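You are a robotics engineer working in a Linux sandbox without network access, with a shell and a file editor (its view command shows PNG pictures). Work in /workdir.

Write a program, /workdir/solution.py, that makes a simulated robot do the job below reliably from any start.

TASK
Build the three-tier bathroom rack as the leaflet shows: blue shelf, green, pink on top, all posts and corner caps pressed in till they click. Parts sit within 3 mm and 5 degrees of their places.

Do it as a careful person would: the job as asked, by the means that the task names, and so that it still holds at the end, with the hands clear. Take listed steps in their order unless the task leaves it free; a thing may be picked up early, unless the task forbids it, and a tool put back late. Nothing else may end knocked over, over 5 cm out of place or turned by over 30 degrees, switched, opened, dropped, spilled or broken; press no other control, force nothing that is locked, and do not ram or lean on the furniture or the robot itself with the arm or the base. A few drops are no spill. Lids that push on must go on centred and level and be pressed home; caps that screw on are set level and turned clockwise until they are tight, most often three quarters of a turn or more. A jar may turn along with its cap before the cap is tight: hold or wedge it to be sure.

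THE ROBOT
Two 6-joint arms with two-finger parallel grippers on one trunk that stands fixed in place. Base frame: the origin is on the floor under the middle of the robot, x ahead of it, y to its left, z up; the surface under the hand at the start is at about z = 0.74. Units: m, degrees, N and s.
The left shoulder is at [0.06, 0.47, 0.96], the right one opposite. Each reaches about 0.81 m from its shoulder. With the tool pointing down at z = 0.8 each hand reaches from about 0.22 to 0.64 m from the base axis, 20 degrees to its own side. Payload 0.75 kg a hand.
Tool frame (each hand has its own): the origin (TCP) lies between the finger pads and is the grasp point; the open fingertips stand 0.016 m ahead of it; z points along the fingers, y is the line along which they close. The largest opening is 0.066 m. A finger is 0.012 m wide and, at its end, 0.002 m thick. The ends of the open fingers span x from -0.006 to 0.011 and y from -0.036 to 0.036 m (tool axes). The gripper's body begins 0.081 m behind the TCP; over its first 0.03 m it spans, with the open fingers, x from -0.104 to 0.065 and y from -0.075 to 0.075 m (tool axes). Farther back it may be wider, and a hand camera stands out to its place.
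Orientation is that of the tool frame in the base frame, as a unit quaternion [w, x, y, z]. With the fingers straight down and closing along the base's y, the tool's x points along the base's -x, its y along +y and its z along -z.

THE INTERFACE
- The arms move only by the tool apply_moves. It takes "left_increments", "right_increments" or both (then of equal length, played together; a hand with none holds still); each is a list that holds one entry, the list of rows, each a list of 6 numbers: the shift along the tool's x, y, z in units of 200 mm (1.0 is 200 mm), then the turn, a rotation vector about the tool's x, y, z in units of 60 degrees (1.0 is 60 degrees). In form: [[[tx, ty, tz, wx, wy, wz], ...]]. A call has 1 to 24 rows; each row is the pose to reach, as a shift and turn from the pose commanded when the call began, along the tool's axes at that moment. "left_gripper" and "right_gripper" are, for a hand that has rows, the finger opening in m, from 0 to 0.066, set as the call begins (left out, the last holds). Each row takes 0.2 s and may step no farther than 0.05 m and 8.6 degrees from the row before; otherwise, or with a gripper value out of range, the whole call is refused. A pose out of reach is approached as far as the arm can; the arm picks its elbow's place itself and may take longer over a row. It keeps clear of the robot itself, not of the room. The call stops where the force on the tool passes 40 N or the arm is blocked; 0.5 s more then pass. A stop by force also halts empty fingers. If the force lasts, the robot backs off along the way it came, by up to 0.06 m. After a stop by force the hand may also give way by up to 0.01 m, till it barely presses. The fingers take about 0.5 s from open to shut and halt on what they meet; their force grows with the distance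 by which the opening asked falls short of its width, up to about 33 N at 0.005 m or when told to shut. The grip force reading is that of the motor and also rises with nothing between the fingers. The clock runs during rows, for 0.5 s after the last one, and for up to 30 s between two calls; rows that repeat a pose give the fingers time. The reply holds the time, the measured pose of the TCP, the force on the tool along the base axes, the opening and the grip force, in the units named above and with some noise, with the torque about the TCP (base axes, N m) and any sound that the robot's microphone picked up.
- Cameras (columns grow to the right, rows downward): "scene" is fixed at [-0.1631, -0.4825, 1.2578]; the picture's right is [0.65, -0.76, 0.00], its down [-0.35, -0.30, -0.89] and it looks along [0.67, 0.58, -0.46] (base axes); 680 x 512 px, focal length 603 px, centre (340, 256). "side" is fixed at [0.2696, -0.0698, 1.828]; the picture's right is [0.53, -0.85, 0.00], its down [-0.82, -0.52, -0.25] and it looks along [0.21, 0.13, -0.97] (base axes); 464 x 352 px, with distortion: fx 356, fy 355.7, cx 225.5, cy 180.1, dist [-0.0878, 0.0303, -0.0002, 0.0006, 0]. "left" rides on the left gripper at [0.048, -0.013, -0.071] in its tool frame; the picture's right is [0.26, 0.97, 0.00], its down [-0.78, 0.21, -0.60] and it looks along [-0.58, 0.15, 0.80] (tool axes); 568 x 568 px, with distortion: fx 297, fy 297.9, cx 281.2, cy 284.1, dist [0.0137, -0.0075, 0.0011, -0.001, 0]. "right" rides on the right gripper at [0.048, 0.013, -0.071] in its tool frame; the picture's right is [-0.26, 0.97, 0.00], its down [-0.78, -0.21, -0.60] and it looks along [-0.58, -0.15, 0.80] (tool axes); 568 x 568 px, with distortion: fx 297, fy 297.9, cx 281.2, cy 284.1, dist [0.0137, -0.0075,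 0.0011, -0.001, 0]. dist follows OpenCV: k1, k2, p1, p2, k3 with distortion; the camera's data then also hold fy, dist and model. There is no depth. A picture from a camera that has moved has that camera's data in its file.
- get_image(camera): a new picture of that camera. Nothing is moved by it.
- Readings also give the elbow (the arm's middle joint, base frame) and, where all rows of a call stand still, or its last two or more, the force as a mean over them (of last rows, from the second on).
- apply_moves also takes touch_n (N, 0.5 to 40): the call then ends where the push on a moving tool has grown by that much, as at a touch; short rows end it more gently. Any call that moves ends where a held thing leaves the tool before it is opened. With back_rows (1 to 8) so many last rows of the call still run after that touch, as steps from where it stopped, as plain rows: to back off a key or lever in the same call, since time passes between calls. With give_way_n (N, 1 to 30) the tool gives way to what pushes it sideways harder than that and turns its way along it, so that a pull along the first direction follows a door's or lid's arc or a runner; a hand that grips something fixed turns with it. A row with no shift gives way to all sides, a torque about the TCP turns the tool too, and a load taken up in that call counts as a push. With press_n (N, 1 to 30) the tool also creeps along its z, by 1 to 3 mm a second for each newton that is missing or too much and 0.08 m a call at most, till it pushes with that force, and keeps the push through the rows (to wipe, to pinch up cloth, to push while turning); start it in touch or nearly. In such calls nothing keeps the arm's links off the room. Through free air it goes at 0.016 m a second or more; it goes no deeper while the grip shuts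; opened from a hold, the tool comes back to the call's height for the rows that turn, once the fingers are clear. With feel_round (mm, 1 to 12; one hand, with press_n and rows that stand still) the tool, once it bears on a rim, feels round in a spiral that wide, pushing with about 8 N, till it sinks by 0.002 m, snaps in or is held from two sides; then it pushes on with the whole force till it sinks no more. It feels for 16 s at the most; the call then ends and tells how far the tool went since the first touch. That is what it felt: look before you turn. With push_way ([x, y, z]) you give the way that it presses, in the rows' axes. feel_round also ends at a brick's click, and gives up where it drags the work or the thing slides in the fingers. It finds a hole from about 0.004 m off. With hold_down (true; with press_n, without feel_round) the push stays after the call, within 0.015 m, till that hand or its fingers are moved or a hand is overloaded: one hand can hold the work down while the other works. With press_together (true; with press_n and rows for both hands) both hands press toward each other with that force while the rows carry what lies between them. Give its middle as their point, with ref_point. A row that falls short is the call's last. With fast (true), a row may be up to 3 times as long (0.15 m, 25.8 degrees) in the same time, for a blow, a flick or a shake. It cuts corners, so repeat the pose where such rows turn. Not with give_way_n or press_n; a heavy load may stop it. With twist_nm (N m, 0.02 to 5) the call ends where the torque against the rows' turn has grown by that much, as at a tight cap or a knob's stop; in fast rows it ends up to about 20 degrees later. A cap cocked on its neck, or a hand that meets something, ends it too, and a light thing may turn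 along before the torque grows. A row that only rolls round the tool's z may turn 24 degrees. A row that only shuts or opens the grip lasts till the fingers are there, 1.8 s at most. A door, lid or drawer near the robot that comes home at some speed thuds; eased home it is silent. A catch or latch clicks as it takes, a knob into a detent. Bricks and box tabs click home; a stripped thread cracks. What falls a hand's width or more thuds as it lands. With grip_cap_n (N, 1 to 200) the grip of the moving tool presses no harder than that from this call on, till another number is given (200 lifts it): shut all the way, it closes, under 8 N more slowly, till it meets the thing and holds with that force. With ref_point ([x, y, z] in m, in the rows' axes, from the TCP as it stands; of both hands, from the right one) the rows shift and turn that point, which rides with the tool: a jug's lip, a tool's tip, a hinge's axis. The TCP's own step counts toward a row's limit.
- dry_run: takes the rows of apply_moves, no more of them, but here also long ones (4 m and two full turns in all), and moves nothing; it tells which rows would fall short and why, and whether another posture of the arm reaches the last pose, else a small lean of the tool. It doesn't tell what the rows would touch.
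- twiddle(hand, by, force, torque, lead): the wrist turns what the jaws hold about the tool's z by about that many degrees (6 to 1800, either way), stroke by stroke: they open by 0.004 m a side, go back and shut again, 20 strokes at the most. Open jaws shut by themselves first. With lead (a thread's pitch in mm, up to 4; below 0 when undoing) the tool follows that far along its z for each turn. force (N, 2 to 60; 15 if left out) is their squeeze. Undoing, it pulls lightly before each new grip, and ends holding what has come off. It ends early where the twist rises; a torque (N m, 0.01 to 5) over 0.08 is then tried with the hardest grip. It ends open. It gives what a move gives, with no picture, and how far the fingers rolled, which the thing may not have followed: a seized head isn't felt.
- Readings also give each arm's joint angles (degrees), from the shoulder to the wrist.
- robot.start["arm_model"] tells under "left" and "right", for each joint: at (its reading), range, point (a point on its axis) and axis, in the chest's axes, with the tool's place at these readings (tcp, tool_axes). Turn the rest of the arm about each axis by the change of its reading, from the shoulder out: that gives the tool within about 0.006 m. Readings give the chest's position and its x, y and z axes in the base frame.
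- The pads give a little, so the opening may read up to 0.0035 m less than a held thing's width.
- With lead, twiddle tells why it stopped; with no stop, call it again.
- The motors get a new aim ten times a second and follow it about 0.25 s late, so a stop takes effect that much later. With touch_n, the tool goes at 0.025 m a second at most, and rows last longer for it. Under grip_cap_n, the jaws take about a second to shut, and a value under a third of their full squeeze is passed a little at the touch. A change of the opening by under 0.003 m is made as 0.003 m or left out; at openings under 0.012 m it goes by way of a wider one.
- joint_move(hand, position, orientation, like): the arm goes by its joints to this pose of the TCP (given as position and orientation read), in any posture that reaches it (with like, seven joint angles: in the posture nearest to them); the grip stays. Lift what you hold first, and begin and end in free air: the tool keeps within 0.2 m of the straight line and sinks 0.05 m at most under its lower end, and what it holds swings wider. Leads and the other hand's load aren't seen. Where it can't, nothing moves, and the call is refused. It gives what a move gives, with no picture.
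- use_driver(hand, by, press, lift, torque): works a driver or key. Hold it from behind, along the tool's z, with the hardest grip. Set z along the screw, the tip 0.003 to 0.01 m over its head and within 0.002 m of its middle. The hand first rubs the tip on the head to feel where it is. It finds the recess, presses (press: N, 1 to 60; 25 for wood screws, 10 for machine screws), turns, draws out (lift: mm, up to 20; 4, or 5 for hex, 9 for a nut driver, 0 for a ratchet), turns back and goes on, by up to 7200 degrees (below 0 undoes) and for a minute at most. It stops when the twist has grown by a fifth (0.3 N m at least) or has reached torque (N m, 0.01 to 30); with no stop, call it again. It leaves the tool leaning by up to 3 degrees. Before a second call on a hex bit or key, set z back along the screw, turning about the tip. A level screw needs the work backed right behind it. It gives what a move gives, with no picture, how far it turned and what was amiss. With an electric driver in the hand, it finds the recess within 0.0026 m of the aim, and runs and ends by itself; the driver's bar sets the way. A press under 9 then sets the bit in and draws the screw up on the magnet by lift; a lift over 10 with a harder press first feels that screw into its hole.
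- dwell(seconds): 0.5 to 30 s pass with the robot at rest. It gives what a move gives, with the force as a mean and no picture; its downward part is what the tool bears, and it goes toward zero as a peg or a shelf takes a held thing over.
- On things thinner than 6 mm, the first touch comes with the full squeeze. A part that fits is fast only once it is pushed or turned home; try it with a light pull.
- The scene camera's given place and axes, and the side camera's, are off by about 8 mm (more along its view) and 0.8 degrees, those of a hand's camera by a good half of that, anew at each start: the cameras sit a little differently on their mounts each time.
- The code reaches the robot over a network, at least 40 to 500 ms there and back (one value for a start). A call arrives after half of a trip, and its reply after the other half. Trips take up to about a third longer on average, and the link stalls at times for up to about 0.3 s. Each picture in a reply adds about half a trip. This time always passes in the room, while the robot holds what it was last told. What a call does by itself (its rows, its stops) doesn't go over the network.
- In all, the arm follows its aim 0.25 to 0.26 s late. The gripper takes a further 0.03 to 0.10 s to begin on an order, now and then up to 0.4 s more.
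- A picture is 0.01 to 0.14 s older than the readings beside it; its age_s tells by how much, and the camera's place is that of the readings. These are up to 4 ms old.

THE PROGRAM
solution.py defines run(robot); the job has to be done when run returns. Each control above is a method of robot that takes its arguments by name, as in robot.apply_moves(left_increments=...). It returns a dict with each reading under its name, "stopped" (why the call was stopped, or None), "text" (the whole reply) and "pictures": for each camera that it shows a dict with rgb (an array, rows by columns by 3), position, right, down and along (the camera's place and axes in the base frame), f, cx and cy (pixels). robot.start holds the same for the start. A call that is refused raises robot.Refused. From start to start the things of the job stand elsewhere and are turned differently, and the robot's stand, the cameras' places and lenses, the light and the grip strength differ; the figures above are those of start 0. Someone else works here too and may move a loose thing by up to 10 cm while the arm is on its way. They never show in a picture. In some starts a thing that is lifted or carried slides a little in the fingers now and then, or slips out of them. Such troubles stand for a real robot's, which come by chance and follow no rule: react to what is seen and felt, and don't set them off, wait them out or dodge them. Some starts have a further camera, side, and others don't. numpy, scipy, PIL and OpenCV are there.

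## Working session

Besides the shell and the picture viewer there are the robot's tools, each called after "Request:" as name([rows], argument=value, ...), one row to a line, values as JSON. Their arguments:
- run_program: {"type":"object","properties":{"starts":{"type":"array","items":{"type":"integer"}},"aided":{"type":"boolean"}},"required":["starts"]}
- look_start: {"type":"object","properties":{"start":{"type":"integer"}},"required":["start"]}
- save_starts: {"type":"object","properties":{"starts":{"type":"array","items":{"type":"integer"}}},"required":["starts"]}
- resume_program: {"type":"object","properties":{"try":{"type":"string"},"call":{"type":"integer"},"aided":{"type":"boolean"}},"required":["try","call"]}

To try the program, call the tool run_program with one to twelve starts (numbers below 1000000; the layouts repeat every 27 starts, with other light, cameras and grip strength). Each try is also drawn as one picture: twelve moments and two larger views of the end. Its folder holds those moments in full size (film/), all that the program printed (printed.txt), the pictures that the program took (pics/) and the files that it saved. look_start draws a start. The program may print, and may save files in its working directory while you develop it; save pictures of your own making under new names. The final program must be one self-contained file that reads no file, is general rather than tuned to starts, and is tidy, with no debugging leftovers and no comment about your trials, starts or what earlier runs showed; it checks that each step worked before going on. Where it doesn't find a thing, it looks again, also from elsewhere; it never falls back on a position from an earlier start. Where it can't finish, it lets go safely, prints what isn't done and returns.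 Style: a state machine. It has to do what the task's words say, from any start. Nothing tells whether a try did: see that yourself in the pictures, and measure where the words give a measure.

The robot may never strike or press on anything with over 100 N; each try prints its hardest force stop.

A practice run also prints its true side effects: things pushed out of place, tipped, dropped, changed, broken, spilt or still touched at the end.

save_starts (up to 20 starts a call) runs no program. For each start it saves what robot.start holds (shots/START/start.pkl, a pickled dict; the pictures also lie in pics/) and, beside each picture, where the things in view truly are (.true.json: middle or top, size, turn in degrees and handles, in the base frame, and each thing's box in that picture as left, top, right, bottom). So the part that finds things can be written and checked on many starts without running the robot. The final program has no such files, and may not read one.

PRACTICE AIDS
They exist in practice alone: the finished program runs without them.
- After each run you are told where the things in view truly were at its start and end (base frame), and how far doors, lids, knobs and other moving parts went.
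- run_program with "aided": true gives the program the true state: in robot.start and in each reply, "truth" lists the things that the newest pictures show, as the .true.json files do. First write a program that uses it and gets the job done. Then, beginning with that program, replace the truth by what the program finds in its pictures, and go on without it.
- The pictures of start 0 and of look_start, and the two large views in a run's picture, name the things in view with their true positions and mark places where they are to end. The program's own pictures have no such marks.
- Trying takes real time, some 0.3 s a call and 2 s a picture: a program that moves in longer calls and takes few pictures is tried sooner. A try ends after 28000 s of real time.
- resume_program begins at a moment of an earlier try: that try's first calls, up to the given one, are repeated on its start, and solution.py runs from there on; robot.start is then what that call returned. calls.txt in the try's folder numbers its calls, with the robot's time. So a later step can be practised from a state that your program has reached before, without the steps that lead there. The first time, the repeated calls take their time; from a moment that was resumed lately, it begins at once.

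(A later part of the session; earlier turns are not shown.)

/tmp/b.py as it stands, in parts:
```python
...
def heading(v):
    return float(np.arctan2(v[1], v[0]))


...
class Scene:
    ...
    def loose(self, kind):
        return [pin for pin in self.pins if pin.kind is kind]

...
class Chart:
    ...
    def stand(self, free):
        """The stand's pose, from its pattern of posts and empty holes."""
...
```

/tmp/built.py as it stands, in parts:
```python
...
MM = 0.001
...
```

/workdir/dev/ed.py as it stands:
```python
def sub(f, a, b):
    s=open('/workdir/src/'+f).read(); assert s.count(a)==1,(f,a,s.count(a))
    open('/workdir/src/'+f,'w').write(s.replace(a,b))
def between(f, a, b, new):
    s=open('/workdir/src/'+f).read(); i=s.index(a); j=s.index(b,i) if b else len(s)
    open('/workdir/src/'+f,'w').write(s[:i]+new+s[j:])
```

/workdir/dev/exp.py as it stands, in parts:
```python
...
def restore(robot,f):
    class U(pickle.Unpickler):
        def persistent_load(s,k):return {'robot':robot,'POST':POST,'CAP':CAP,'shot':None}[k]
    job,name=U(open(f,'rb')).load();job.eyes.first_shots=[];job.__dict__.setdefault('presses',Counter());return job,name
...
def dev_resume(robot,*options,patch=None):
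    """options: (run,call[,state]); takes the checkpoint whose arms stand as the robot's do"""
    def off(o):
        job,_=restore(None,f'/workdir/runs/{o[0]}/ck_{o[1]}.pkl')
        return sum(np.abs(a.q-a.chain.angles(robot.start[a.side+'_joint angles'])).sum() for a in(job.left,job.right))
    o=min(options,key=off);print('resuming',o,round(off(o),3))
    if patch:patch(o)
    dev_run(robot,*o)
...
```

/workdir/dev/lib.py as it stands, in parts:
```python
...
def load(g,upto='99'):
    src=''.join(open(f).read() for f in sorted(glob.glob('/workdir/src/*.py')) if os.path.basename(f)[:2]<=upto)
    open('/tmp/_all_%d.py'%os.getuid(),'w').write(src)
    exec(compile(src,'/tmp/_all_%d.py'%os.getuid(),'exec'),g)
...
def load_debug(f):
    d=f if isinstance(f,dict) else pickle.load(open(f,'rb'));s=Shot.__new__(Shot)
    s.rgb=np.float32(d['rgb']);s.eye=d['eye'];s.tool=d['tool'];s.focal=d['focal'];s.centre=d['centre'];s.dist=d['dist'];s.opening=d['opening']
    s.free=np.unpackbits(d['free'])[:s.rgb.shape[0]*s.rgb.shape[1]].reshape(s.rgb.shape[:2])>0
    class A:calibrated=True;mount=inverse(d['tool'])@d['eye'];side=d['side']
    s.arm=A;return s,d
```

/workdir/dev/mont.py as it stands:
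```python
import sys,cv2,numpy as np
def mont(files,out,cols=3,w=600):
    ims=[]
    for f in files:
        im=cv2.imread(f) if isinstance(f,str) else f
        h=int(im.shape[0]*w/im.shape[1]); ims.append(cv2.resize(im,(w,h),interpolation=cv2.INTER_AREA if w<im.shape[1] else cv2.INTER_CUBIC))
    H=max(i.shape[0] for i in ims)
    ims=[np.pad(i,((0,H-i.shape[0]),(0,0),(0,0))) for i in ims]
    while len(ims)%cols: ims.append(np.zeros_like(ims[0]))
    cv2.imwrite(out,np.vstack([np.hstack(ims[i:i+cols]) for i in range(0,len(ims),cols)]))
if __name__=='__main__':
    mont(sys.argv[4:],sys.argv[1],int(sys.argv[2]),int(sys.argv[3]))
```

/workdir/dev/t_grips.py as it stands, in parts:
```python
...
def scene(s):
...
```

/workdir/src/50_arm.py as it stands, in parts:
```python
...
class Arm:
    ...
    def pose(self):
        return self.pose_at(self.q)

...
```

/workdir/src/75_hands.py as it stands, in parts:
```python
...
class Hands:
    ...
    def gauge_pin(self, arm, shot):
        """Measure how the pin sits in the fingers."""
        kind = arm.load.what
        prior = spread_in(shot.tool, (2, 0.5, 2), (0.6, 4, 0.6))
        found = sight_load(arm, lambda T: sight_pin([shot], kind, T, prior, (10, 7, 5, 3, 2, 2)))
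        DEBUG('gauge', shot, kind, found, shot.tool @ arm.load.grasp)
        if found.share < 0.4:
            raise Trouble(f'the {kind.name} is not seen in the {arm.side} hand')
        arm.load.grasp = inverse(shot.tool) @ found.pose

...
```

```bash
cd /workdir/dev; python - <<'E'
import glob,re,numpy as np
R={}
for f in glob.glob('../runs/0[34]*/log.txt'):
    for l in open(f):
        m=re.match(r'\s+\[(\d+) #\d+\] (gauge) (.) (cap|post) share (\S+) hits (\d+)',l)
        if m and float(m[5])>0:R.setdefault(m.group(3,4),[]).append(round(int(m[6])/float(m[5])))
for k,v in R.items():print(k,len(v),sorted(v)[:8],np.median(v))
E
cat > ../solution.py <<'E'
import sys;sys.path.insert(0,'/workdir/dev')
from exp import *
def run(robot): dev_resume(robot,('041_start255',171,'decide'))
E
```

```text
('r', 'post') 142 [46, 58, 59, 60, 75, 76, 77, 88] 130.0
('l', 'post') 150 [38, 107, 107, 108, 108, 108, 108, 110] 119.0
('l', 'cap') 69 [64, 65, 65, 65, 66, 67, 67, 67] 75.0
```

Request:
resume_program(try="041_start255", call=171, aided=true)

```text
start 255: the program ran to its end; ended at 2202 s after 727 calls; force stops 0; side effects: none; picture: runs/042_start255/film.png
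truly, at the start (base frame, m): blue shelf middle [0.42, 0.302, 0.761], turned 74.0 degrees; green shelf middle [0.361, 0.581, 0.757], turned -84.0 degrees; pink shelf middle [0.596, 0.657, 0.757], turned 20.0 degrees; rack post middle [0.506, 0.067, 0.795], turned 87.0 degrees; rack post middle [0.503, 0.015, 0.795], turned 87.0 degrees; rack post middle [0.5, -0.037, 0.795], turned 87.0 degrees; rack post middle [0.497, -0.089, 0.795], turned 87.0 degrees; rack post middle [0.448, 0.07, 0.795], turned 87.0 degrees; rack post middle [0.445, 0.018, 0.795], turned 87.0 degrees; rack post middle [0.442, -0.034, 0.795], turned 87.0 degrees; rack post middle [0.439, -0.086, 0.795], turned 87.0 degrees; corner cap middle [0.577, 0.361, 0.751], turned -126.0 degrees; corner cap middle [0.567, 0.269, 0.751], turned 127.0 degrees; corner cap middle [0.62, -0.069, 0.751], turned 5.0 degrees; corner cap middle [0.307, -0.051, 0.751], turned 104.0 degrees; grey dish middle [0.363, -0.46, 0.751], turned -90.0 degrees
truly, at the end (base frame, m): blue shelf middle [0.42, 0.302, 0.761], turned 73.0 degrees; green shelf middle [0.42, 0.302, 0.865], turned -107.0 degrees; pink shelf middle [0.419, 0.302, 0.965], turned -107.0 degrees; rack post middle [0.503, 0.375, 0.915], turned -111.0 degrees; rack post middle [0.449, 0.195, 0.915], turned 168.0 degrees; rack post middle [0.39, 0.409, 0.915], turned 109.0 degrees; rack post middle [0.503, 0.375, 0.815], turned -74.0 degrees; rack post middle [0.336, 0.229, 0.815], turned -179.0 degrees; rack post middle [0.336, 0.229, 0.915], turned -56.0 degrees; rack post middle [0.39, 0.409, 0.815], turned 110.0 degrees; rack post middle [0.449, 0.195, 0.815], turned -120.0 degrees; corner cap middle [0.503, 0.375, 0.984], turned 43.0 degrees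; corner cap middle [0.449, 0.195, 0.984], turned -79.0 degrees; corner cap middle [0.336, 0.229, 0.984], turned 102.0 degrees; corner cap middle [0.389, 0.409, 0.984], turned -74.0 degrees; grey dish middle [0.363, -0.46, 0.751], turned -90.0 degrees
resuming ('041_start255', 171, 'decide') 0.034
[555 1474s] fetch_pin: a post is not where it was
[898 2202s] The rack is built.
[898 2202s] end: setbacks 0 detours 5 cpu 581 MB 287
```

```bash
cd /workdir/runs/042_start255; grep -E '^== (sweep|fetch|recover|survey)|^!!|\] (pick|gauge r|take)|shut on|rest|strokes . *[a-z]* [1-9]|strokes (right|left) [1-9]|lying' log.txt | cut -c1-170 | awk '/strokes/{f=1} f' | head -60
```

```text
   strokes right 1 [0.69 0.   0.75] [(np.float64(23.7), array([-0.05,  0.05]))]
  [1 #173] pick r post share 0.87 hits 66 moved(tool) [-0.35  0.13 -0.41] [0.19 0.6  0.11] in tool [-31.06   2.34 129.49]
  shut on post 10.6 of 12.0 [ 0.37 -0.65  0.75]
  [2 #180] gauge r post share 1.00 hits 29 moved(tool) [ 0.4   0.25 -0.19] [ 0.35 -1.14  0.21] in tool [-34.62   0.25  75.67]
== sweep #180 t 429 tiers 1 seated 0 clicked 0 loose 11
   strokes right 3 [0.69 0.   0.75] [(np.float64(22.9), array([-0.04,  0.05]))]
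  [3 #186] gauge r post share 0.51 hits 14 moved(tool) [-1.5  -0.53  1.79] [-0.72 -0.23 -0.44] in tool [-36.12  -0.28  77.46]
    lying cap [0.62 0.01 0.75] 0.82 0.97 3
== sweep #195 t 477 tiers 1 seated 0 clicked 0 loose 11
  [4 #201] take l post share 0.96 hits 105 moved(tool) [0.14 1.79 2.02] [-0.12 -2.36 -0.  ] in tool [  9.35   6.29 111.64]
  shut on post 16.3 of 18.0 [-0.17  0.43 -0.53]
== fetch_pin #222 t 546 tiers 1 seated 1 clicked 1 loose 11
   strokes left 14 [0.62 0.01 0.75] [(np.float64(19.8), array([-0.06, -0.01]))]
  [7 #224] pick l post share 0.93 hits 79 moved(tool) [-0.18  1.09  0.58] [-0.13  0.42 -0.08] in tool [-27.23   4.04 129.79]
  shut on post 10.3 of 12.0 [0.1  1.24 0.2 ]
== sweep #232 t 588 tiers 1 seated 1 clicked 1 loose 10
   strokes left 19 [0.62 0.01 0.75] [(np.float64(19.5), array([-0.06, -0.02]))]
    lying cap [0.55 0.01 0.75] 0.94 0.88 3
== sweep #247 t 652 tiers 1 seated 1 clicked 1 loose 10
  [10 #257] take r post share 1.00 hits 110 moved(tool) [ 0.64 -2.13  6.49] [ 0.84 -0.37 -0.01] in tool [ 13.27  -3.21 113.71]
  shut on post 16.3 of 18.0 [0.12 0.01 0.46]
  [11 #270] take l post share 0.74 hits 78 moved(tool) [-3.5   1.05 -2.47] [-0.61 -2.86  0.  ] in tool [  0.75   1.28 111.97]
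  shut on post 16.3 of 18.0 [ 0.44  0.41 -0.59]
== fetch_pin #310 t 796 tiers 1 seated 2 clicked 2 loose 10
  [15 #313] pick r post share 0.88 hits 99 moved(tool) [ 1.19 -0.91 -1.19] [ 0.16 -0.22  0.  ] in tool [  3.25  -1.14 114.92]
  shut on post 16.3 of 18.0 [1.37 0.69 2.37]
  [16 #318] gauge r post share 0.91 hits 113 moved(tool) [-0.53  1.48 -0.12] [-1.26 -0.2  -0.01] in tool [ 1.53  1.48 57.5 ]
== sweep #318 t 842 tiers 1 seated 2 clicked 2 loose 9
  [17 #325] take l post share 0.89 hits 102 moved(tool) [-0.89  1.32 -1.07] [ 0.33 -0.78 -0.  ] in tool [  3.26   0.7  115.64]
  shut on post 16.3 of 18.0 [-0.47  0.17 -0.65]
== fetch_pin #357 t 926 tiers 1 seated 3 clicked 3 loose 9
  [21 #360] pick r post share 0.85 hits 98 moved(tool) [-1.93 -3.15 -0.76] [ 0.21 -0.57  0.  ] in tool [  2.55   0.42 112.75]
  shut on post 16.3 of 18.0 [0.87 1.01 2.14]
  [22 #370] gauge r post share 0.87 hits 112 moved(tool) [0.01 1.3  1.38] [-1.17  1.17 -0.  ] in tool [ 3.65  1.3  59.23]
== sweep #370 t 976 tiers 1 seated 3 clicked 3 loose 8
  [23 #376] take l post share 0.88 hits 98 moved(tool) [0.82 0.92 0.4 ] [ 0.45  0.3  -0.  ] in tool [  5.34   1.15 116.81]
  shut on post 16.3 of 18.0 [ 0.09 -0.05 -1.24]
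  shut on shelf 2.3 of 3.5 [-1.47  1.09  0.31]
== fetch_pin #419 t 1075 tiers 2 seated 4 clicked 4 loose 8
  [31 #422] pick r post share 0.92 hits 125 moved(tool) [ 2.42 -0.62 -1.6 ] [ 0.36 -0.67 -0.06] in tool [ 11.73  -0.96 111.35]
  shut on post 16.3 of 18.0 [-0.41  1.08 -0.79]
  [32 #434] gauge r post share 0.91 hits 132 moved(tool) [0.13 1.14 0.11] [-0.68 -0.84  0.07] in tool [11.2   1.14 60.31]
== sweep #434 t 1128 tiers 2 seated 4 clicked 4 loose 7
  [33 #439] take l post share 0.90 hits 104 moved(tool) [-0.33  1.6  -0.27] [-0.16 -0.73  0.01] in tool [  2.49   1.98 115.78]
  shut on post 16.3 of 18.0 [ 1.28  0.29 -0.94]
== fetch_pin #464 t 1192 tiers 2 seated 5 clicked 5 loose 7
  [36 #467] pick r post share 0.84 hits 132 moved(tool) [ 2.24 -0.6  -1.14] [-0.04 -0.17  0.01] in tool [ 21.55   1.36 110.83]
  [37 #469] pick r post share 0.92 hits 123 moved(tool) [-0.58 -0.07 -0.83] [ 0.21 -0.54 -0.04] in tool [ 10.63  -1.74 113.53]
  shut on post 16.3 of 18.0 [1.5  0.59 2.97]
  [38 #476] gauge r post share 0.87 hits 134 moved(tool) [-0.77 -0.19  0.41] [ 0.86 -1.42 -0.14] in tool [ 8.88 -0.19 57.05]
== sweep #476 t 1243 tiers 2 seated 5 clicked 5 loose 6
  [39 #481] take l post share 0.76 hits 91 moved(tool) [ 0.91  1.36 -0.07] [-0.24  0.27  0.  ] in tool [  4.85  -0.36 113.92]
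  shut on post 16.3 of 18.0 [-1.22  0.1  -2.28]
== fetch_pin #513 t 1319 tiers 2 seated 6 clicked 6 loose 6
  [43 #516] pick r post share 0.83 hits 151 moved(tool) [ 4.39 -0.77 -3.48] [-0.19 -0.99  0.09] in tool [ 28.25  -2.07 104.49]
  shut on post 16.3 of 18.0 [-0.04  0.72  1.67]
  [44 #526] gauge r post share 0.88 hits 159 moved(tool) [-0.97  0.33  1.19] [ 0.23 -0.36  0.01] in tool [17.74  0.33 57.16]
== sweep #526 t 1370 tiers 2 seated 6 clicked 6 loose 5
  [45 #532] take l post share 0.83 hits 94 moved(tool) [-1.89  0.3  -0.51] [-0.19 -0.58  0.  ] in tool [  2.78   1.76 114.17]
  shut on post 16.3 of 18.0 [-0.03  0.63  0.45]
```

```bash
cd /workdir/runs/042_start255; grep -B6 -A1 'not where' log.txt | cut -c1-170; grep -A60 'not where' log.txt | grep -E 'lying|standing 0.[5-9]|pick|==' | head -14 | cut -c1-170; grep -c strokes log.txt; grep -E '^== ' log.txt | awk '{t=$5; if(NR>1)s[p]+=t-pt; n[$2]++; p=$2; pt=t} END{for(k in s)print k,n[k],s[k]}'; k=$(grep -B1 'not where' log.txt | head -1 | sed 's/ *\[\([0-9]*\) .*/\1/'); python ../../dev/mont.py /workdir/v/m.jpg 2 600 $(printf 'd%03d_pick.jpg' $k) $(printf 'd%03d_pick.jpg' $((k+1)))
```

```text
   strokes right 0 [0.55 0.01 0.75] []
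   strokes left 0 [0.55 0.01 0.75] []
   strokes right 0 [0.55 0.01 0.75] []
   strokes left 0 [0.55 0.01 0.75] []
   strokes left 0 [0.55 0.01 0.75] []
  [48 #555] pick l post share 0.40 hits 55 moved(tool) [-3.04 -6.71 -0.12] [ 3.16 -1.21 -0.5 ] in tool [  8.99  -6.84 115.3 ]
!! fetch_pin: a post is not where it was
== recover #555 t 1474 tiers 2 seated 7 clicked 7 loose 5
== recover #555 t 1474 tiers 2 seated 7 clicked 7 loose 5
== survey #555 t 1474 tiers 2 seated 7 clicked 7 loose 5
    standing 0.88 0.94 2
    standing 0.8 0.95 3
    standing 0.83 0.97 4
    standing 0.88 0.97 4
    lying cap [0.54 0.47 0.75] 0.84 0.85 3
    lying cap [0.55 0.01 0.75] 0.81 0.89 3
    lying cap [ 0.31 -0.05  0.75] 0.8 0.9 3
    lying cap [0.58 0.36 0.75] 0.8 0.93 3
    lying cap [ 0.54 -0.52  0.75] 0.58 0.49 2
    lying cap [ 0.51 -0.53  0.75] 0.55 0.53 2
    lying cap [ 0.51 -0.49  0.75] 0.53 0.37 2
    lying cap [ 0.58 -0.56  0.75] 0.51 0.52 2
51
survey 1 99
press_pin 4 53
choose_site 1 0
check_tier 3 0
sweep 10 112
decide 33 69
add_shelf 2 75
recover 1 0
seat_pin 12 274
pass_pin 29 641
fetch_pin 13 857
```

View /workdir/v/m.jpg

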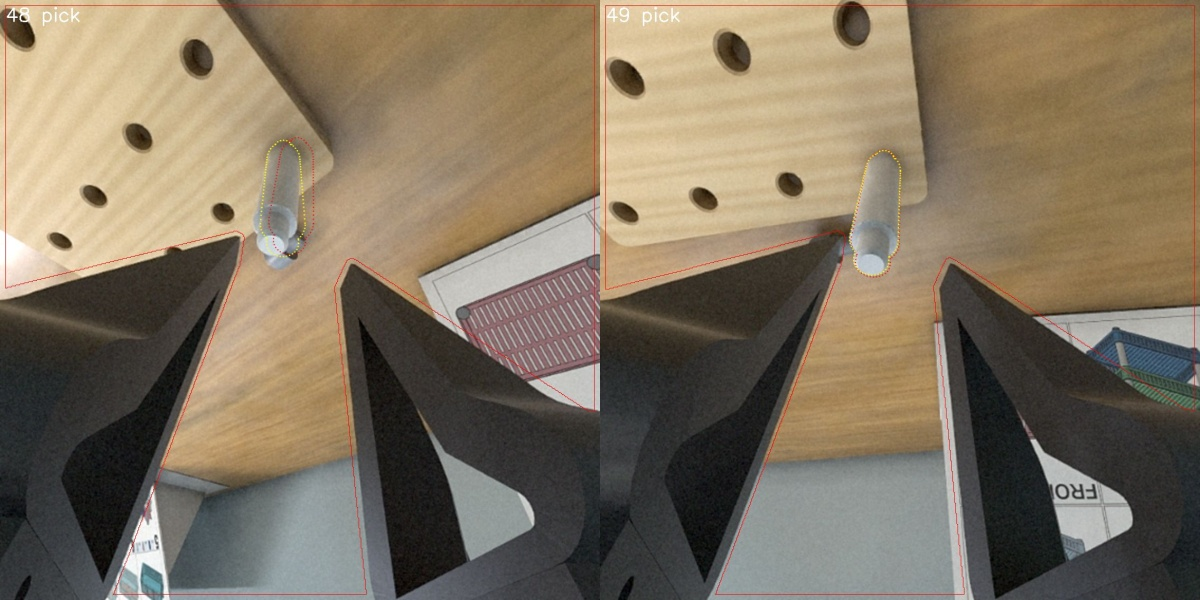

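```bash
cd /workdir/dev; cat > t_tmp.py <<'E'
from exp import *
d='../runs/042_start255';cks=sorted(int(f.split('_')[-1][:-4]) for f in glob.glob(d+'/ck_*'))
for c in (cks[0],[c for c in cks if c>560][0]):
    J,_=restore(None,f'{d}/ck_{c}.pkl');print(c,(J.scene.stand[:2,3]*1000).round(),heading(J.scene.stand[:3,0])/DEG,[(p.pose[:2,3]*1000).round().tolist() for p in J.scene.loose(POST)])
for n in (48,49):
    s,dd=load_debug(f'{d}/d0{n}.pkl');print(n,(dd['expected'][:3,3]*1000).round(1),(dd['found'][:3,3]*1000).round(1))
E
python t_tmp.py; awk '$2>=233 && $2<=240' ../runs/042_start255/moves.txt | cut -c1-140;  awk '$2>=222 && $2<=232' ../runs/042_start255/moves.txt | cut -c1-140
```

```text
171 [446.  -8.] 87.0 [[501.0, -89.0], [443.0, -86.0], [502.0, -38.0], [446.0, -34.0], [505.0, 15.0], [447.0, 17.0], [509.0, 66.0], [451.0, 70.0]]
597 [442. -12.] 86.0 [[505.0, 60.0]]
48 [509.4  66.3 762.1] [505.   60.4 762.7]
49 [505.4  60.2 762.1] [505.4  60.3 762.4]
   # 233 l t 618.9 rows 22 p [ 458.8   58.3 1016.4] F [-12.7, 6.2, -1.3] w 0.0103 32.8  
   # 234 l t 624.0 rows 22 p [ 463.4   71.2 1150.3] F [-12.6, 6.7, -0.7] w 0.0103 33.0  
   # 235 l t 628.9 rows 21 p [620.6  76.5 807.7] F [-11.7, 6.4, 3.0] w 0.0103 33.2  
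   # 236 l t 630.7 rows 6 p [619.9  79.2 770. ] F [-9.9, 5.3, 5.0] w 0.0103 32.8  
   # 237 l t 631.8 rows 2 p [618.1  80.7 766.4] F [3.0, -0.6, 3.0] w 0.0103 33.4  
   # 238 l t 636.0 rows 18 p [554.7  58.5 763. ] F [4.2, -4.2, -5.4] w 0.0106 33.5  
   # 239 l t 638.1 rows 7 p [554.6  59.6 796.9] F [10.6, -6.0, -6.9] w 0.0106 32.7  
   # 222 l t 545.5 rows 7 p [388.5 413.7 887.2] F [0.2, -0.5, -6.5] w 0.0285 0.0  
   # 223 l t 578.8 rows 13 p [437.1 107.  884. ] F [-7.1, 6.8, 1.6] w 0.0285 0.1 {'left_gripper': 0.028} 
   # 225 l t 581.0 rows 6 p [440.6  78.6 845.4] F [-6.1, 5.6, 2.7] w 0.0285 0.1  
   # 226 l t 582.1 rows 2 p [440.7  77.5 845.1] F [-6.8, 6.2, 2.0] w 0.0285 0.1  
   # 227 l t 583.1 rows 2 p [440.8  76.7 844.5] F [-4.5, 5.0, 2.4] w 0.0285 0.1  
   # 228 l t 584.2 rows 2 p [441.2  76.9 842.8] F [-0.6, -0.5, 3.2] w 0.0285 0.1  
   # 229 l t 585.2 rows 2 p [441.6  76.8 841.4] F [-8.0, 6.3, 0.1] w 0.0285 0.0  
   # 230 l t 586.7 rows 3 p [441.2  75.5 841.6] F [-2.7, 3.4, 4.0] w 0.0103 33.2 {'left_gripper': 0.0} 
   # 231 l t 588.4 rows 5 p [439.8  76.  866. ] F [-1.0, 0.6, -5.3] w 0.0103 32.5  
```

```bash
cd /workdir/dev; grep -c 'add_shelf: the rack is not' ../runs/0[2-4]*/log.txt | grep -v ':0'; python - <<'E'
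from ed import *
sub('75_hands.py','''        """Measure how the pin sits in the fingers."""
        kind = arm.load.what
''','''        """Measure how the pin sits in the fingers, unless they hold it by a peg and so hide it."""
        if arm.opening < 14 * MM:
            return
        kind = arm.load.what
''')
E
grep -n 'gauge_pin' ../src/*.py | cut -c1-120; cat build.py | head -40
```

```text
../runs/026_start0/log.txt:15
../runs/026_start5/log.txt:3
../src/75_hands.py:131:    def gauge_pin(self, arm, shot):
../src/75_hands.py:180:                self.gauge_pin(arm, arm.look())
../src/75_hands.py:201:        self.gauge_pin(arm, arm.look())
../src/75_hands.py:308:            self.gauge_pin(arm, shot)
"""src/*.py -> tidy single file"""
import ast,glob,sys,re
src=''.join(open(f).read() for f in sorted(glob.glob('/workdir/src/*.py')))
lines=src.split('\n');drop=set()
for n in ast.walk(ast.parse(src)):
    if isinstance(n,ast.Expr) and isinstance(n.value,ast.Call) and getattr(n.value.func,'id','') in('DEBUG','STATE','LOG_','SHOTS_'):
        drop|=set(range(n.lineno-1,n.end_lineno))
out='\n'.join(l for i,l in enumerate(lines) if i not in drop and not l.endswith('# dbg')).rstrip()+'\n'
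out=re.sub(r'\n{4,}','\n\n\n',out)
tree=ast.parse(out)
names={}
for n in ast.walk(tree):
    for k in('id','attr'):
        if hasattr(n,k) and isinstance(getattr(n,'ctx',None),ast.Load):names[getattr(n,k)]=1
for n in ast.walk(tree):
    d=n.name if isinstance(n,(ast.FunctionDef,ast.ClassDef)) else n.id if isinstance(n,ast.Name) and isinstance(n.ctx,ast.Store) else n.attr if isinstance(n,ast.Attribute) and isinstance(n.ctx,ast.Store) else None
    if d and d not in names and d not in('run','_','__init__') and f"'{d}'" not in out:print('unused',d,n.lineno)
for f in ast.walk(tree):
    if isinstance(f,ast.FunctionDef):
        used={n.id for n in ast.walk(f) if isinstance(n,ast.Name) and isinstance(n.ctx,ast.Load)}
        for n in ast.walk(f):
            d=n.id if isinstance(n,ast.Name) and isinstance(n.ctx,ast.Store) else n.arg if isinstance(n,ast.arg) else None
            if d and d not in used and d not in('_','self'):print('unused local',d,f.name)
for i,l in enumerate(out.split('\n')):
    if len(l)>120:print('long',i+1,len(l),l.strip()[:60])
open(sys.argv[1] if sys.argv[1:] else '/tmp/built.py','w').write(out);print(len(out.split('\n')),'lines')
```

```bash
cd /workdir/dev; python - <<'E'
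from ed import *
sub('75_hands.py','''        if arm.opening < 14 * MM:
            return
        kind = arm.load.what
''','''        kind = arm.load.what
        if not 0 < arm.load.held_at < kind.body:
            return
''')
E
python build.py /workdir/solution.py; cd /workdir; python -c "import solution"; grep -n -i -E 'start [0-9]|trial|dbg|LOG_|DEBUG|truth|open\(|pickle|TODO' solution.py; sed -n '/^def top_grips/,/^def wall_grips/p' solution.py; cp solution.py dev/cand_043.py
```

```text
unused local reach hull_marks
unused local reach measure
2585 lines
def top_grips(kind, leans=(0,), peg=False, rolls=(0, np.pi)):
    """Grips from a pin's end: of its body, or only of a peg."""
    holds = {POST: ((55, 11, 18), (75.5, 4.5, 12)), CAP: ((8, 5.5, 22), (-9.5, 5.5, 12))}
    height, depth, width = np.array(holds[kind][peg]) * MM
    return [Grip(grasp_at(aimed(spin * DEG, lean * DEG + np.pi * (height < 0), roll), height * Z, depth),
                 width, width + 16 * MM, (lean / 25) ** 2)
            for lean in leans for spin in range(0, 360, 15) for roll in rolls[:1 + bool(lean)]]


def side_grips(kind, height, width, play=14 * MM, skews=None):
    """Grips of a lying pin, whose x points down. Skews turn the hand from square to it, for rough grips.

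    The other hand gets at the free end only if that doesn't point back toward this one.
    """
    grips, free_end = [], 0 if skews and kind is CAP else np.sign((kind.top - PEG) / 2 - height)
    for askew, spin, lean, roll in product(skews or (0,), range(-24, 25, 8), range(-54, 55, 6), (0, np.pi)):
        opening = width + play - abs(spin) / 6 * MM
        axes = turn(X * askew * DEG) @ aimed(spin * DEG, (90 + lean) * DEG, roll)
        corner = 4.8 * MM * abs(axes[0, 0]) + (opening / 2 + 2 * MM) * abs(axes[0, 1])
        depth = min((kind.radius - 1.0 * MM - corner) / axes[0, 2], kind.radius - 2.5 * MM)
        if depth > 3.5 * MM and lean * free_end >= 0:
            slew = wrapped(askew, 90)
            cost = (spin / 20) ** 2 + ((lean - 10 * free_end) / 30) ** 2 + (slew / 20) ** 2
            slewed = pose(turn(X * slew * DEG), height * Z) @ pose(None, -height * Z)
            grips.append(Grip(grasp_at(axes, height * Z, depth), width, opening, cost, skews and slewed))
    return grips


PEG_GRIPS = side_grips(CAP, -10.5 * MM, 12 * MM)
HEAD_GRIPS = side_grips(CAP, 7 * MM, 22 * MM, 12 * MM)
ROUGH_GRIPS = {
    CAP: (side_grips(CAP, 6 * MM, 23 * MM, 10 * MM, (0, -12, 12, -24, 24, -36, 36))
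          + side_grips(CAP, 2 * MM, 32 * MM, 10 * MM, (90, 78, 102, 66, 114))),
    POST: [grip for height, width in ((-10.5, 12), (10, 18), (33, 18), (56, 18), (76.5, 12))
           for grip in side_grips(POST, height * MM, width * MM, skews=(0, -12, 12, -24, 24))]}
LYING_POST_GRIPS = side_grips(POST, 20 * MM, 18 * MM) + side_grips(POST, 46 * MM, 18 * MM)


def wall_grips():
```

Request:
run_program(starts=[303,315,318,321])

```text
start 303: the program ran to its end; ended at 2062 s after 779 calls; force stops 0; side effects: none; picture: runs/043_start303/film.png
truly, at the start (base frame, m): blue shelf middle [0.446, 0.072, 0.761], turned -173.0 degrees; green shelf middle [0.374, 0.39, 0.757], turned -77.0 degrees; pink shelf middle [0.681, 0.442, 0.757], turned 126.0 degrees; rack post middle [0.592, -0.104, 0.795], turned 85.0 degrees; rack post middle [0.588, -0.155, 0.795], turned 85.0 degrees; rack post middle [0.584, -0.207, 0.795], turned 85.0 degrees; rack post middle [0.58, -0.259, 0.795], turned 85.0 degrees; rack post middle [0.534, -0.099, 0.795], turned 85.0 degrees; rack post middle [0.53, -0.151, 0.795], turned 85.0 degrees; rack post middle [0.526, -0.203, 0.795], turned 85.0 degrees; rack post middle [0.522, -0.255, 0.795], turned 85.0 degrees; corner cap middle [0.64, -0.031, 0.751], turned 118.0 degrees; corner cap middle [0.425, -0.257, 0.751], turned 176.0 degrees; corner cap middle [0.633, -0.131, 0.751], turned -156.0 degrees; corner cap middle [0.45, -0.305, 0.751], turned -160.0 degrees; post stand middle [0.528, -0.177, 0.751], turned -95.0 degrees
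truly, at the end (base frame, m): blue shelf middle [0.423, 0.255, 0.761], turned -122.0 degrees; green shelf middle [0.423, 0.255, 0.865], turned -122.0 degrees; pink shelf middle [0.423, 0.255, 0.965], turned 58.0 degrees; rack post middle [0.523, 0.304, 0.915], turned 35.0 degrees; rack post middle [0.423, 0.144, 0.915], turned -101.0 degrees; rack post middle [0.523, 0.304, 0.815], turned -41.0 degrees; rack post middle [0.423, 0.366, 0.815], turned 93.0 degrees; rack post middle [0.323, 0.207, 0.915], turned 169.0 degrees; rack post middle [0.422, 0.366, 0.915], turned -56.0 degrees; rack post middle [0.424, 0.144, 0.815], turned -24.0 degrees; rack post middle [0.324, 0.207, 0.815], turned 108.0 degrees; corner cap middle [0.522, 0.304, 0.984], turned -37.0 degrees; corner cap middle [0.423, 0.144, 0.984], turned -125.0 degrees; corner cap middle [0.422, 0.366, 0.984], turned -81.0 degrees; corner cap middle [0.323, 0.206, 0.984], turned -7.0 degrees; short divider middle [0.485, -0.645, 0.783], turned -90.0 degrees
move_shelf: the green shelf is not where it was
fetch_pin: a cap is not where it was
The rack is built.

start 315: the program ran to its end; ended at 1556 s after 720 calls; force stops 0; side effects: none; picture: runs/043_start315/film.png
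truly, at the start (base frame, m): blue shelf middle [0.54, 0.24, 0.761], turned 171.0 degrees; green shelf middle [0.426, 0.578, 0.757], turned -89.0 degrees; pink shelf middle [0.656, 0.535, 0.757], turned -103.0 degrees; rack post middle [0.501, 0.034, 0.795], turned 104.0 degrees; rack post middle [0.513, -0.016, 0.795], turned 104.0 degrees; rack post middle [0.525, -0.067, 0.795], turned 104.0 degrees; rack post middle [0.538, -0.117, 0.795], turned 104.0 degrees; rack post middle [0.444, 0.021, 0.795], turned 104.0 degrees; rack post middle [0.457, -0.03, 0.795], turned 104.0 degrees; rack post middle [0.469, -0.08, 0.795], turned 104.0 degrees; rack post middle [0.481, -0.131, 0.795], turned 104.0 degrees; corner cap middle [0.526, 0.106, 0.751], turned 33.0 degrees; corner cap middle [0.444, -0.212, 0.751], turned -101.0 degrees; corner cap middle [0.622, -0.02, 0.751], turned 89.0 degrees; corner cap middle [0.365, 0.177, 0.751], turned 134.0 degrees; post stand middle [0.463, -0.055, 0.751], turned -76.0 degrees
truly, at the end (base frame, m): blue shelf middle [0.406, 0.352, 0.761], turned -180.0 degrees; green shelf middle [0.407, 0.352, 0.865], turned -180.0 degrees; pink shelf middle [0.407, 0.352, 0.965], turned -180.0 degrees; rack post middle [0.501, 0.294, 0.915], turned -41.0 degrees; rack post middle [0.313, 0.293, 0.915], turned -93.0 degrees; rack post middle [0.312, 0.411, 0.915], turned 51.0 degrees; rack post middle [0.5, 0.412, 0.915], turned 108.0 degrees; rack post middle [0.5, 0.412, 0.815], turned -22.0 degrees; rack post middle [0.5, 0.294, 0.815], turned -27.0 degrees; rack post middle [0.312, 0.293, 0.815], turned 124.0 degrees; rack post middle [0.312, 0.411, 0.815], turned -58.0 degrees; corner cap middle [0.501, 0.294, 0.984], turned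 -34.0 degrees; corner cap middle [0.313, 0.411, 0.984], turned -44.0 degrees; corner cap middle [0.501, 0.412, 0.984], turned -117.0 degrees; corner cap middle [0.313, 0.293, 0.984], turned -120.0 degrees; short divider middle [0.485, -0.495, 0.783], turned -90.0 degrees
The rack is built.

start 318: the program ran to its end; ended at 2598 s after 1145 calls; force stops 0; side effects: none; picture: runs/043_start318/film.png
truly, at the start (base frame, m): blue shelf middle [0.42, 0.157, 0.761], turned 131.0 degrees; green shelf middle [0.362, 0.528, 0.757], turned 92.0 degrees; pink shelf middle [0.531, 0.445, 0.757], turned 88.0 degrees; rack post middle [0.543, -0.02, 0.795], turned 99.0 degrees; rack post middle [0.551, -0.072, 0.795], turned 99.0 degrees; rack post middle [0.559, -0.123, 0.795], turned 99.0 degrees; rack post middle [0.567, -0.175, 0.795], turned 99.0 degrees; rack post middle [0.486, -0.029, 0.795], turned 99.0 degrees; rack post middle [0.494, -0.081, 0.795], turned 99.0 degrees; rack post middle [0.502, -0.132, 0.795], turned 99.0 degrees; rack post middle [0.51, -0.183, 0.795], turned 99.0 degrees; corner cap middle [0.352, -0.111, 0.751], turned -150.0 degrees; corner cap middle [0.347, -0.008, 0.751], turned -64.0 degrees; corner cap middle [0.577, 0.046, 0.751], turned 172.0 degrees; corner cap middle [0.64, -0.053, 0.751], turned 158.0 degrees; post stand middle [0.498, -0.106, 0.751], turned -81.0 degrees
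truly, at the end (base frame, m): blue shelf middle [0.351, 0.257, 0.761], turned 91.0 degrees; green shelf middle [0.351, 0.257, 0.865], turned 91.0 degrees; pink shelf middle [0.351, 0.257, 0.965], turned 91.0 degrees; rack post middle [0.408, 0.352, 0.915], turned 98.0 degrees; rack post middle [0.412, 0.164, 0.915], turned 9.0 degrees; rack post middle [0.294, 0.161, 0.915], turned -154.0 degrees; rack post middle [0.408, 0.352, 0.815], turned 73.0 degrees; rack post middle [0.29, 0.35, 0.815], turned -49.0 degrees; rack post middle [0.29, 0.349, 0.915], turned 84.0 degrees; rack post middle [0.412, 0.164, 0.815], turned -113.0 degrees; rack post middle [0.294, 0.162, 0.815], turned -144.0 degrees; corner cap middle [0.294, 0.162, 0.984], turned 103.0 degrees; corner cap middle [0.412, 0.164, 0.984], turned 167.0 degrees; corner cap middle [0.856, 0.469, 0.751], turned 104.0 degrees; corner cap middle [0.29, 0.35, 0.984], turned -68.0 degrees; short divider middle [0.485, -0.545, 0.783], turned -90.0 degrees
pass_pin: a place is out of the right arm's reach
pass_pin: the right hand does not see the cap that it is to take
pass_pin: the right hand does not see the cap that it is to take
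survey: the left arm was stopped: stopped in row 20 (left hand): the held thing left the tool; the commanded pose is now the measured one
fetch_pin: no cap is within reach
fetch_pin: no cap is within reach
fetch_pin: no cap is within reach
fetch_pin: no cap is within reach
Not finished: 3 of 3 shelves are in place, and 11 of 12 posts and caps are pressed in.

start 321: the program ran to its end; ended at 1418 s after 649 calls; force stops 0; side effects: none; picture: runs/043_start321/film.png
truly, at the start (base frame, m): blue shelf middle [0.474, 0.181, 0.761], turned -174.0 degrees; green shelf middle [0.358, 0.394, 0.757], turned -93.0 degrees; pink shelf middle [0.552, 0.52, 0.757], turned -70.0 degrees; rack post middle [0.554, -0.094, 0.795], turned 77.0 degrees; rack post middle [0.543, -0.144, 0.795], turned 77.0 degrees; rack post middle [0.531, -0.195, 0.795], turned 77.0 degrees; rack post middle [0.52, -0.246, 0.795], turned 77.0 degrees; rack post middle [0.498, -0.081, 0.795], turned 77.0 degrees; rack post middle [0.486, -0.132, 0.795], turned 77.0 degrees; rack post middle [0.475, -0.182, 0.795], turned 77.0 degrees; rack post middle [0.463, -0.233, 0.795], turned 77.0 degrees; corner cap middle [0.646, 0.033, 0.751], turned 38.0 degrees; corner cap middle [0.618, -0.19, 0.751], turned 175.0 degrees; corner cap middle [0.301, -0.013, 0.751], turned -9.0 degrees; corner cap middle [0.44, -0.322, 0.751], turned -59.0 degrees; post stand middle [0.48, -0.157, 0.751], turned -103.0 degrees
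truly, at the end (base frame, m): blue shelf middle [0.336, 0.169, 0.761], turned 90.0 degrees; green shelf middle [0.336, 0.17, 0.865], turned -90.0 degrees; pink shelf middle [0.336, 0.17, 0.965], turned -90.0 degrees; rack post middle [0.277, 0.076, 0.915], turned -121.0 degrees; rack post middle [0.278, 0.264, 0.915], turned -27.0 degrees; rack post middle [0.396, 0.264, 0.915], turned 179.0 degrees; rack post middle [0.396, 0.263, 0.815], turned 12.0 degrees; rack post middle [0.395, 0.075, 0.815], turned -73.0 degrees; rack post middle [0.277, 0.075, 0.815], turned 148.0 degrees; rack post middle [0.395, 0.076, 0.915], turned -137.0 degrees; rack post middle [0.278, 0.263, 0.815], turned -119.0 degrees; corner cap middle [0.395, 0.076, 0.984], turned -56.0 degrees; corner cap middle [0.396, 0.264, 0.984], turned -178.0 degrees; corner cap middle [0.277, 0.076, 0.984], turned 117.0 degrees; corner cap middle [0.278, 0.264, 0.984], turned -105.0 degrees; short divider middle [0.485, -0.645, 0.783], turned -90.0 degrees
The rack is built.
```

```bash
cd /workdir/runs/043_start318; ls; ls pics | wc -l; ls pics | head -5; cat printed.txt | head -12 | cut -c1-120; grep -v -E 'apply_moves$|get_image$' calls.txt | head; sed -n '1,3p' calls.txt; cat pics/$(ls pics | grep json | sed -n 100p) | cut -c1-600
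```

```text
calls.txt
film
film.png
pics
printed.txt
solution.py
654
000_left.json
000_left.png
000_right.json
000_right.png
000_scene.json
pass_pin: a place is out of the right arm's reach
pass_pin: the right hand does not see the cap that it is to take
pass_pin: the right hand does not see the cap that it is to take
survey: the left arm was stopped: stopped in row 20 (left hand): the held thing left the tool; the commanded pose is now
fetch_pin: no cap is within reach
fetch_pin: no cap is within reach
fetch_pin: no cap is within reach
fetch_pin: no cap is within reach
Not finished: 3 of 3 shelves are in place, and 11 of 12 posts and caps are pressed in.
1 3.4 s apply_moves
2 5.5 s apply_moves
3 5.6 s get_image
{"position": [0.2892, 0.0393, 1.0606], "right": [-0.8682, 0.0373, -0.495], "down": [-0.1211, 0.9512, 0.2838], "along": [0.4814, 0.3063, -0.8213], "f": 297.0, "cx": 281.2, "cy": 284.1, "fy": 297.9, "dist": [0.0137, -0.0075, 0.0011, -0.001, 0], "model": "radial", "age_s": 0.116}
```

```bash
cd /workdir/runs/043_start318; python - <<'E'
import glob,json,re
calls=[l.split() for l in open('calls.txt')];imgs=[c for c in calls if c[-1]=='get_image']
P=sorted(f for f in glob.glob('pics/*.json') if not f.startswith('pics/000'))
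print(len(imgs),len(P));out=[]
for c,f in zip(imgs,P):
    j=json.load(open(f));out.append(f"{f[5:-5]}#{c[0]}({j['position'][0]:.2f},{j['position'][1]:.2f},{j['position'][2]:.2f})")
print(' '.join(out[118:215]))
E
```

```text
323 323
1199_right#655(0.35,-0.16,1.06) 1201_right#667(0.52,-0.23,0.96) 1203_right#669(0.46,-0.19,1.02) 1205_right#671(0.53,-0.30,1.01) 1207_right#673(0.35,-0.23,1.00) 1209_right#675(0.47,-0.41,1.03) 120_right#679(0.44,-0.05,1.08) 1212_right#681(0.30,-0.46,1.07) 122_right#684(0.58,-0.16,1.07) 125_right#686(0.32,-0.15,1.08) 127_right#689(0.52,-0.31,1.04) 129_right#691(0.34,-0.33,1.10) 132_left#693(0.33,0.14,0.90) 134_left#696(0.43,0.23,0.90) 142_left#698(0.43,0.23,0.87) 145_left#701(0.41,0.30,0.88) 150_left#703(0.59,0.09,0.89) 169_left#705(0.48,0.59,0.99) 171_left#707(0.51,0.60,0.98) 173_left#712(0.46,0.62,1.00) 177_left#715(0.49,-0.02,0.97) 179_left#718(0.49,-0.02,0.98) 185_left#720(0.50,-0.04,0.97) 194_left#722(0.51,0.05,0.83) 198_left#724(0.48,0.05,1.00) 200_left#726(0.46,-0.05,0.99) 202_left#728(0.49,0.03,1.00) 208_right#730(0.40,-0.12,1.17) 222_left#732(0.29,0.09,1.14) 231_left#734(0.29,0.30,0.96) 246_left#736(0.29,0.30,0.99) 257_right#738(0.52,-0.14,0.94) 264_right#740(0.51,-0.14,0.91) 270_left#742(0.31,0.18,1.21) 283_left#744(0.27,0.20,0.95) 294_right#746(0.51,-0.09,0.93) 296_right#748(0.50,-0.09,0.94) 302_right#750(0.50,-0.09,0.92) 312_left#755(0.37,0.13,1.25) 322_left#759(0.36,0.16,0.95) 336_right#761(0.59,-0.16,0.95) 344_right#763(0.59,-0.14,0.93) 352_left#767(0.44,0.06,1.19) 362_left#772(0.39,0.30,0.96) 373_left#774(0.40,0.31,0.99) 384_left#776(0.31,0.48,0.89) 392_left#778(0.31,0.48,0.87) 393_left#780(0.31,0.48,0.87) 395_left#782(0.44,0.21,0.98) 397_left#784(0.29,0.21,0.97) 402_left#787(0.29,0.21,0.95) 408_right#789(0.54,-0.10,0.94) 416_right#791(0.54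,-0.10,0.92) 421_left#793(0.31,0.13,1.17) 429_left#796(0.32,0.32,1.06) 443_right#798(0.52,-0.18,0.94) 448_right#800(0.52,-0.17,0.91) 454_left#802(0.31,0.02,1.24) 462_left#804(0.26,0.20,1.05) 481_right#806(0.63,-0.16,0.88) 498_right#808(0.32,-0.13,0.97) 500_right#810(0.32,-0.14,1.03) 503_right#813(0.30,-0.23,1.02) 505_right#816(0.50,-0.14,0.92) 507_right#819(0.50,-0.14,0.92) 518_right#821(0.50,-0.13,0.90) 524_left#823(0.42,0.05,1.17) 534_left#826(0.36,0.16,1.05) 548_right#828(0.47,-0.09,0.91) 550_right#830(0.47,-0.08,0.93) 556_right#832(0.49,-0.07,0.91) 563_left#834(0.40,0.09,1.17) 572_left#837(0.39,0.30,1.05) 587_left#839(0.61,0.40,0.89) 594_left#841(0.61,0.40,0.86) 595_left#843(0.61,0.40,0.86) 598_left#845(0.34,0.21,1.09) 601_left#847(0.43,0.21,1.07) 610_left#849(0.43,0.21,1.04) 615_right#851(0.30,-0.18,0.89) 625_left#853(0.41,0.02,1.06) 633_left#855(0.30,0.31,1.11) 643_right#857(0.29,-0.14,0.88) 653_left#859(0.37,0.14,1.24) 665_left#861(0.27,0.20,1.11) 678_right#863(0.38,-0.09,0.87) 688_left#865(0.36,0.08,1.19) 698_left#867(0.36,0.16,1.11) 712_left#870(0.47,0.71,0.87) 724_left#873(0.33,0.20,1.29) 726_left#876(0.31,0.14,1.23) 728_left#878(0.42,0.65,1.12) 730_left#880(0.60,0.58,1.08) 732_left#882(0.35,0.46,1.12) 736_left#884(0.51,0.39,1.05) 738_left#886(0.32,0.27,1.14) 741_left#888(0.48,0.19,1.01)
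```

```bash
cd /workdir/runs/043_start318; python - <<'E'
import glob,json
P=sorted((int(f[5:].split('_')[0]),f) for f in glob.glob('pics/*.json'))
print(' '.join(f"{f[5:-5].replace('_left','L').replace('_right','R')}({j['position'][0]:.2f},{j['position'][1]:.2f},{j['position'][2]:.2f})" for n,f in P if 698<n<900 for j in [json.load(open(f))]))
E
sed -n '640,665p' calls.txt | tr '\n' ';' | sed 's/apply_moves/m/g;s/get_image/IMG/g'
```

```text
712L(0.47,0.71,0.87) 724L(0.33,0.20,1.29) 726L(0.31,0.14,1.23) 728L(0.42,0.65,1.12) 730L(0.60,0.58,1.08) 732L(0.35,0.46,1.12) 736L(0.51,0.39,1.05) 738L(0.32,0.27,1.14) 741L(0.48,0.19,1.01) 744L(0.36,0.11,1.06) 747L(0.48,0.02,1.06) 749L(0.24,0.04,1.10) 751R(0.32,-0.14,1.00) 754R(0.46,-0.11,1.07) 756R(0.41,-0.17,1.00) 759R(0.53,-0.19,1.03) 761R(0.29,-0.14,1.02) 763R(0.48,-0.33,1.03) 765R(0.30,-0.32,1.11) 770R(0.36,-0.19,1.15) 774L(0.38,0.37,1.19) 777L(0.27,0.32,1.24) 779L(0.37,0.64,1.00) 781L(0.56,0.55,1.05) 783L(0.39,0.31,1.11) 785L(0.62,0.30,1.01) 787L(0.37,0.19,1.11) 789L(0.49,0.09,1.07) 791L(0.46,0.07,1.14) 793L(0.49,0.04,1.12) 795L(0.29,0.06,1.12) 797R(0.26,-0.07,1.01) 799R(0.49,-0.12,1.05) 801R(0.42,-0.09,1.05) 803R(0.51,-0.27,1.04) 805R(0.35,-0.16,1.11) 807R(0.55,-0.27,1.07) 809R(0.31,-0.28,1.06) 815R(0.32,-0.13,1.17) 819L(0.37,0.20,1.20) 821L(0.36,0.20,1.25) 823L(0.38,0.60,1.00) 827L(0.54,0.46,1.08) 832L(0.32,0.22,1.18) 834L(0.30,0.18,1.19) 836L(0.42,0.66,1.05) 838L(0.62,0.53,1.03) 840L(0.42,0.40,1.05) 842L(0.52,0.38,1.02) 844L(0.30,0.25,1.07) 848L(0.51,0.16,1.01) 850L(0.39,0.04,1.07) 852L(0.47,0.09,0.99) 854L(0.28,0.04,1.05) 857R(0.26,-0.05,1.08) 859R(0.41,-0.07,1.00) 861R(0.40,-0.11,1.09) 863R(0.52,-0.21,0.97) 865R(0.25,-0.16,1.09) 867R(0.52,-0.27,1.08) 869R(0.31,-0.24,1.08) 871L(0.29,0.24,1.20) 874L(0.28,0.32,1.23) 877L(0.37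,0.62,1.05) 880L(0.59,0.65,1.03) 882L(0.52,0.44,1.03) 884L(0.56,0.44,1.01) 888L(0.33,0.16,1.10) 890L(0.59,0.27,1.03) 892L(0.38,0.05,1.09) 894L(0.46,0.06,1.01) 896L(0.29,-0.01,0.99) 899R(0.25,-0.09,1.04)
640 1354.9 s m;641 1358.2 s m;642 1358.3 s IMG;643 1360.2 s m;644 1361.2 s m;645 1362.7 s m;646 1364.1 s m;647 1365.4 s m;648 1366.6 s m;649 1367.9 s m;650 1369.1 s m;651 1371.4 s m;652 1373.5 s m;653 1377.5 s m;654 1381.1 s m;655 1381.3 s IMG;656 1383.1 s m;657 1384.1 s m;658 1385.2 s m;659 1386.7 s m;660 1388.3 s m;661 1394.4 s m;662 1399.0 s m;663 1403.2 s m;664 1404.5 s m;665 1409.6 s m;
```

```bash
cd /workdir/runs/043_start318; sed -n '708,726p' calls.txt | tr '\n' ';' | sed 's/apply_moves/m/g;s/get_image/IMG/g'; cd pics; python ../../../dev/mont.py /workdir/v/m.jpg 3 500 712_left.png 724_left.png 744_left.png 770_right.png 815_right.png 823_left.png
```

```text
708 1517.5 s m;709 1522.1 s m;710 1527.2 s m;711 1528.5 s m;712 1528.7 s IMG;713 1530.0 s m;714 1535.0 s m;715 1535.2 s IMG;716 1540.4 s m;717 1545.2 s m;718 1545.4 s IMG;719 1550.2 s m;720 1550.4 s IMG;721 1555.8 s m;722 1555.9 s IMG;723 1559.2 s m;724 1559.3 s IMG;725 1562.4 s m;726 1562.5 s IMG;
```

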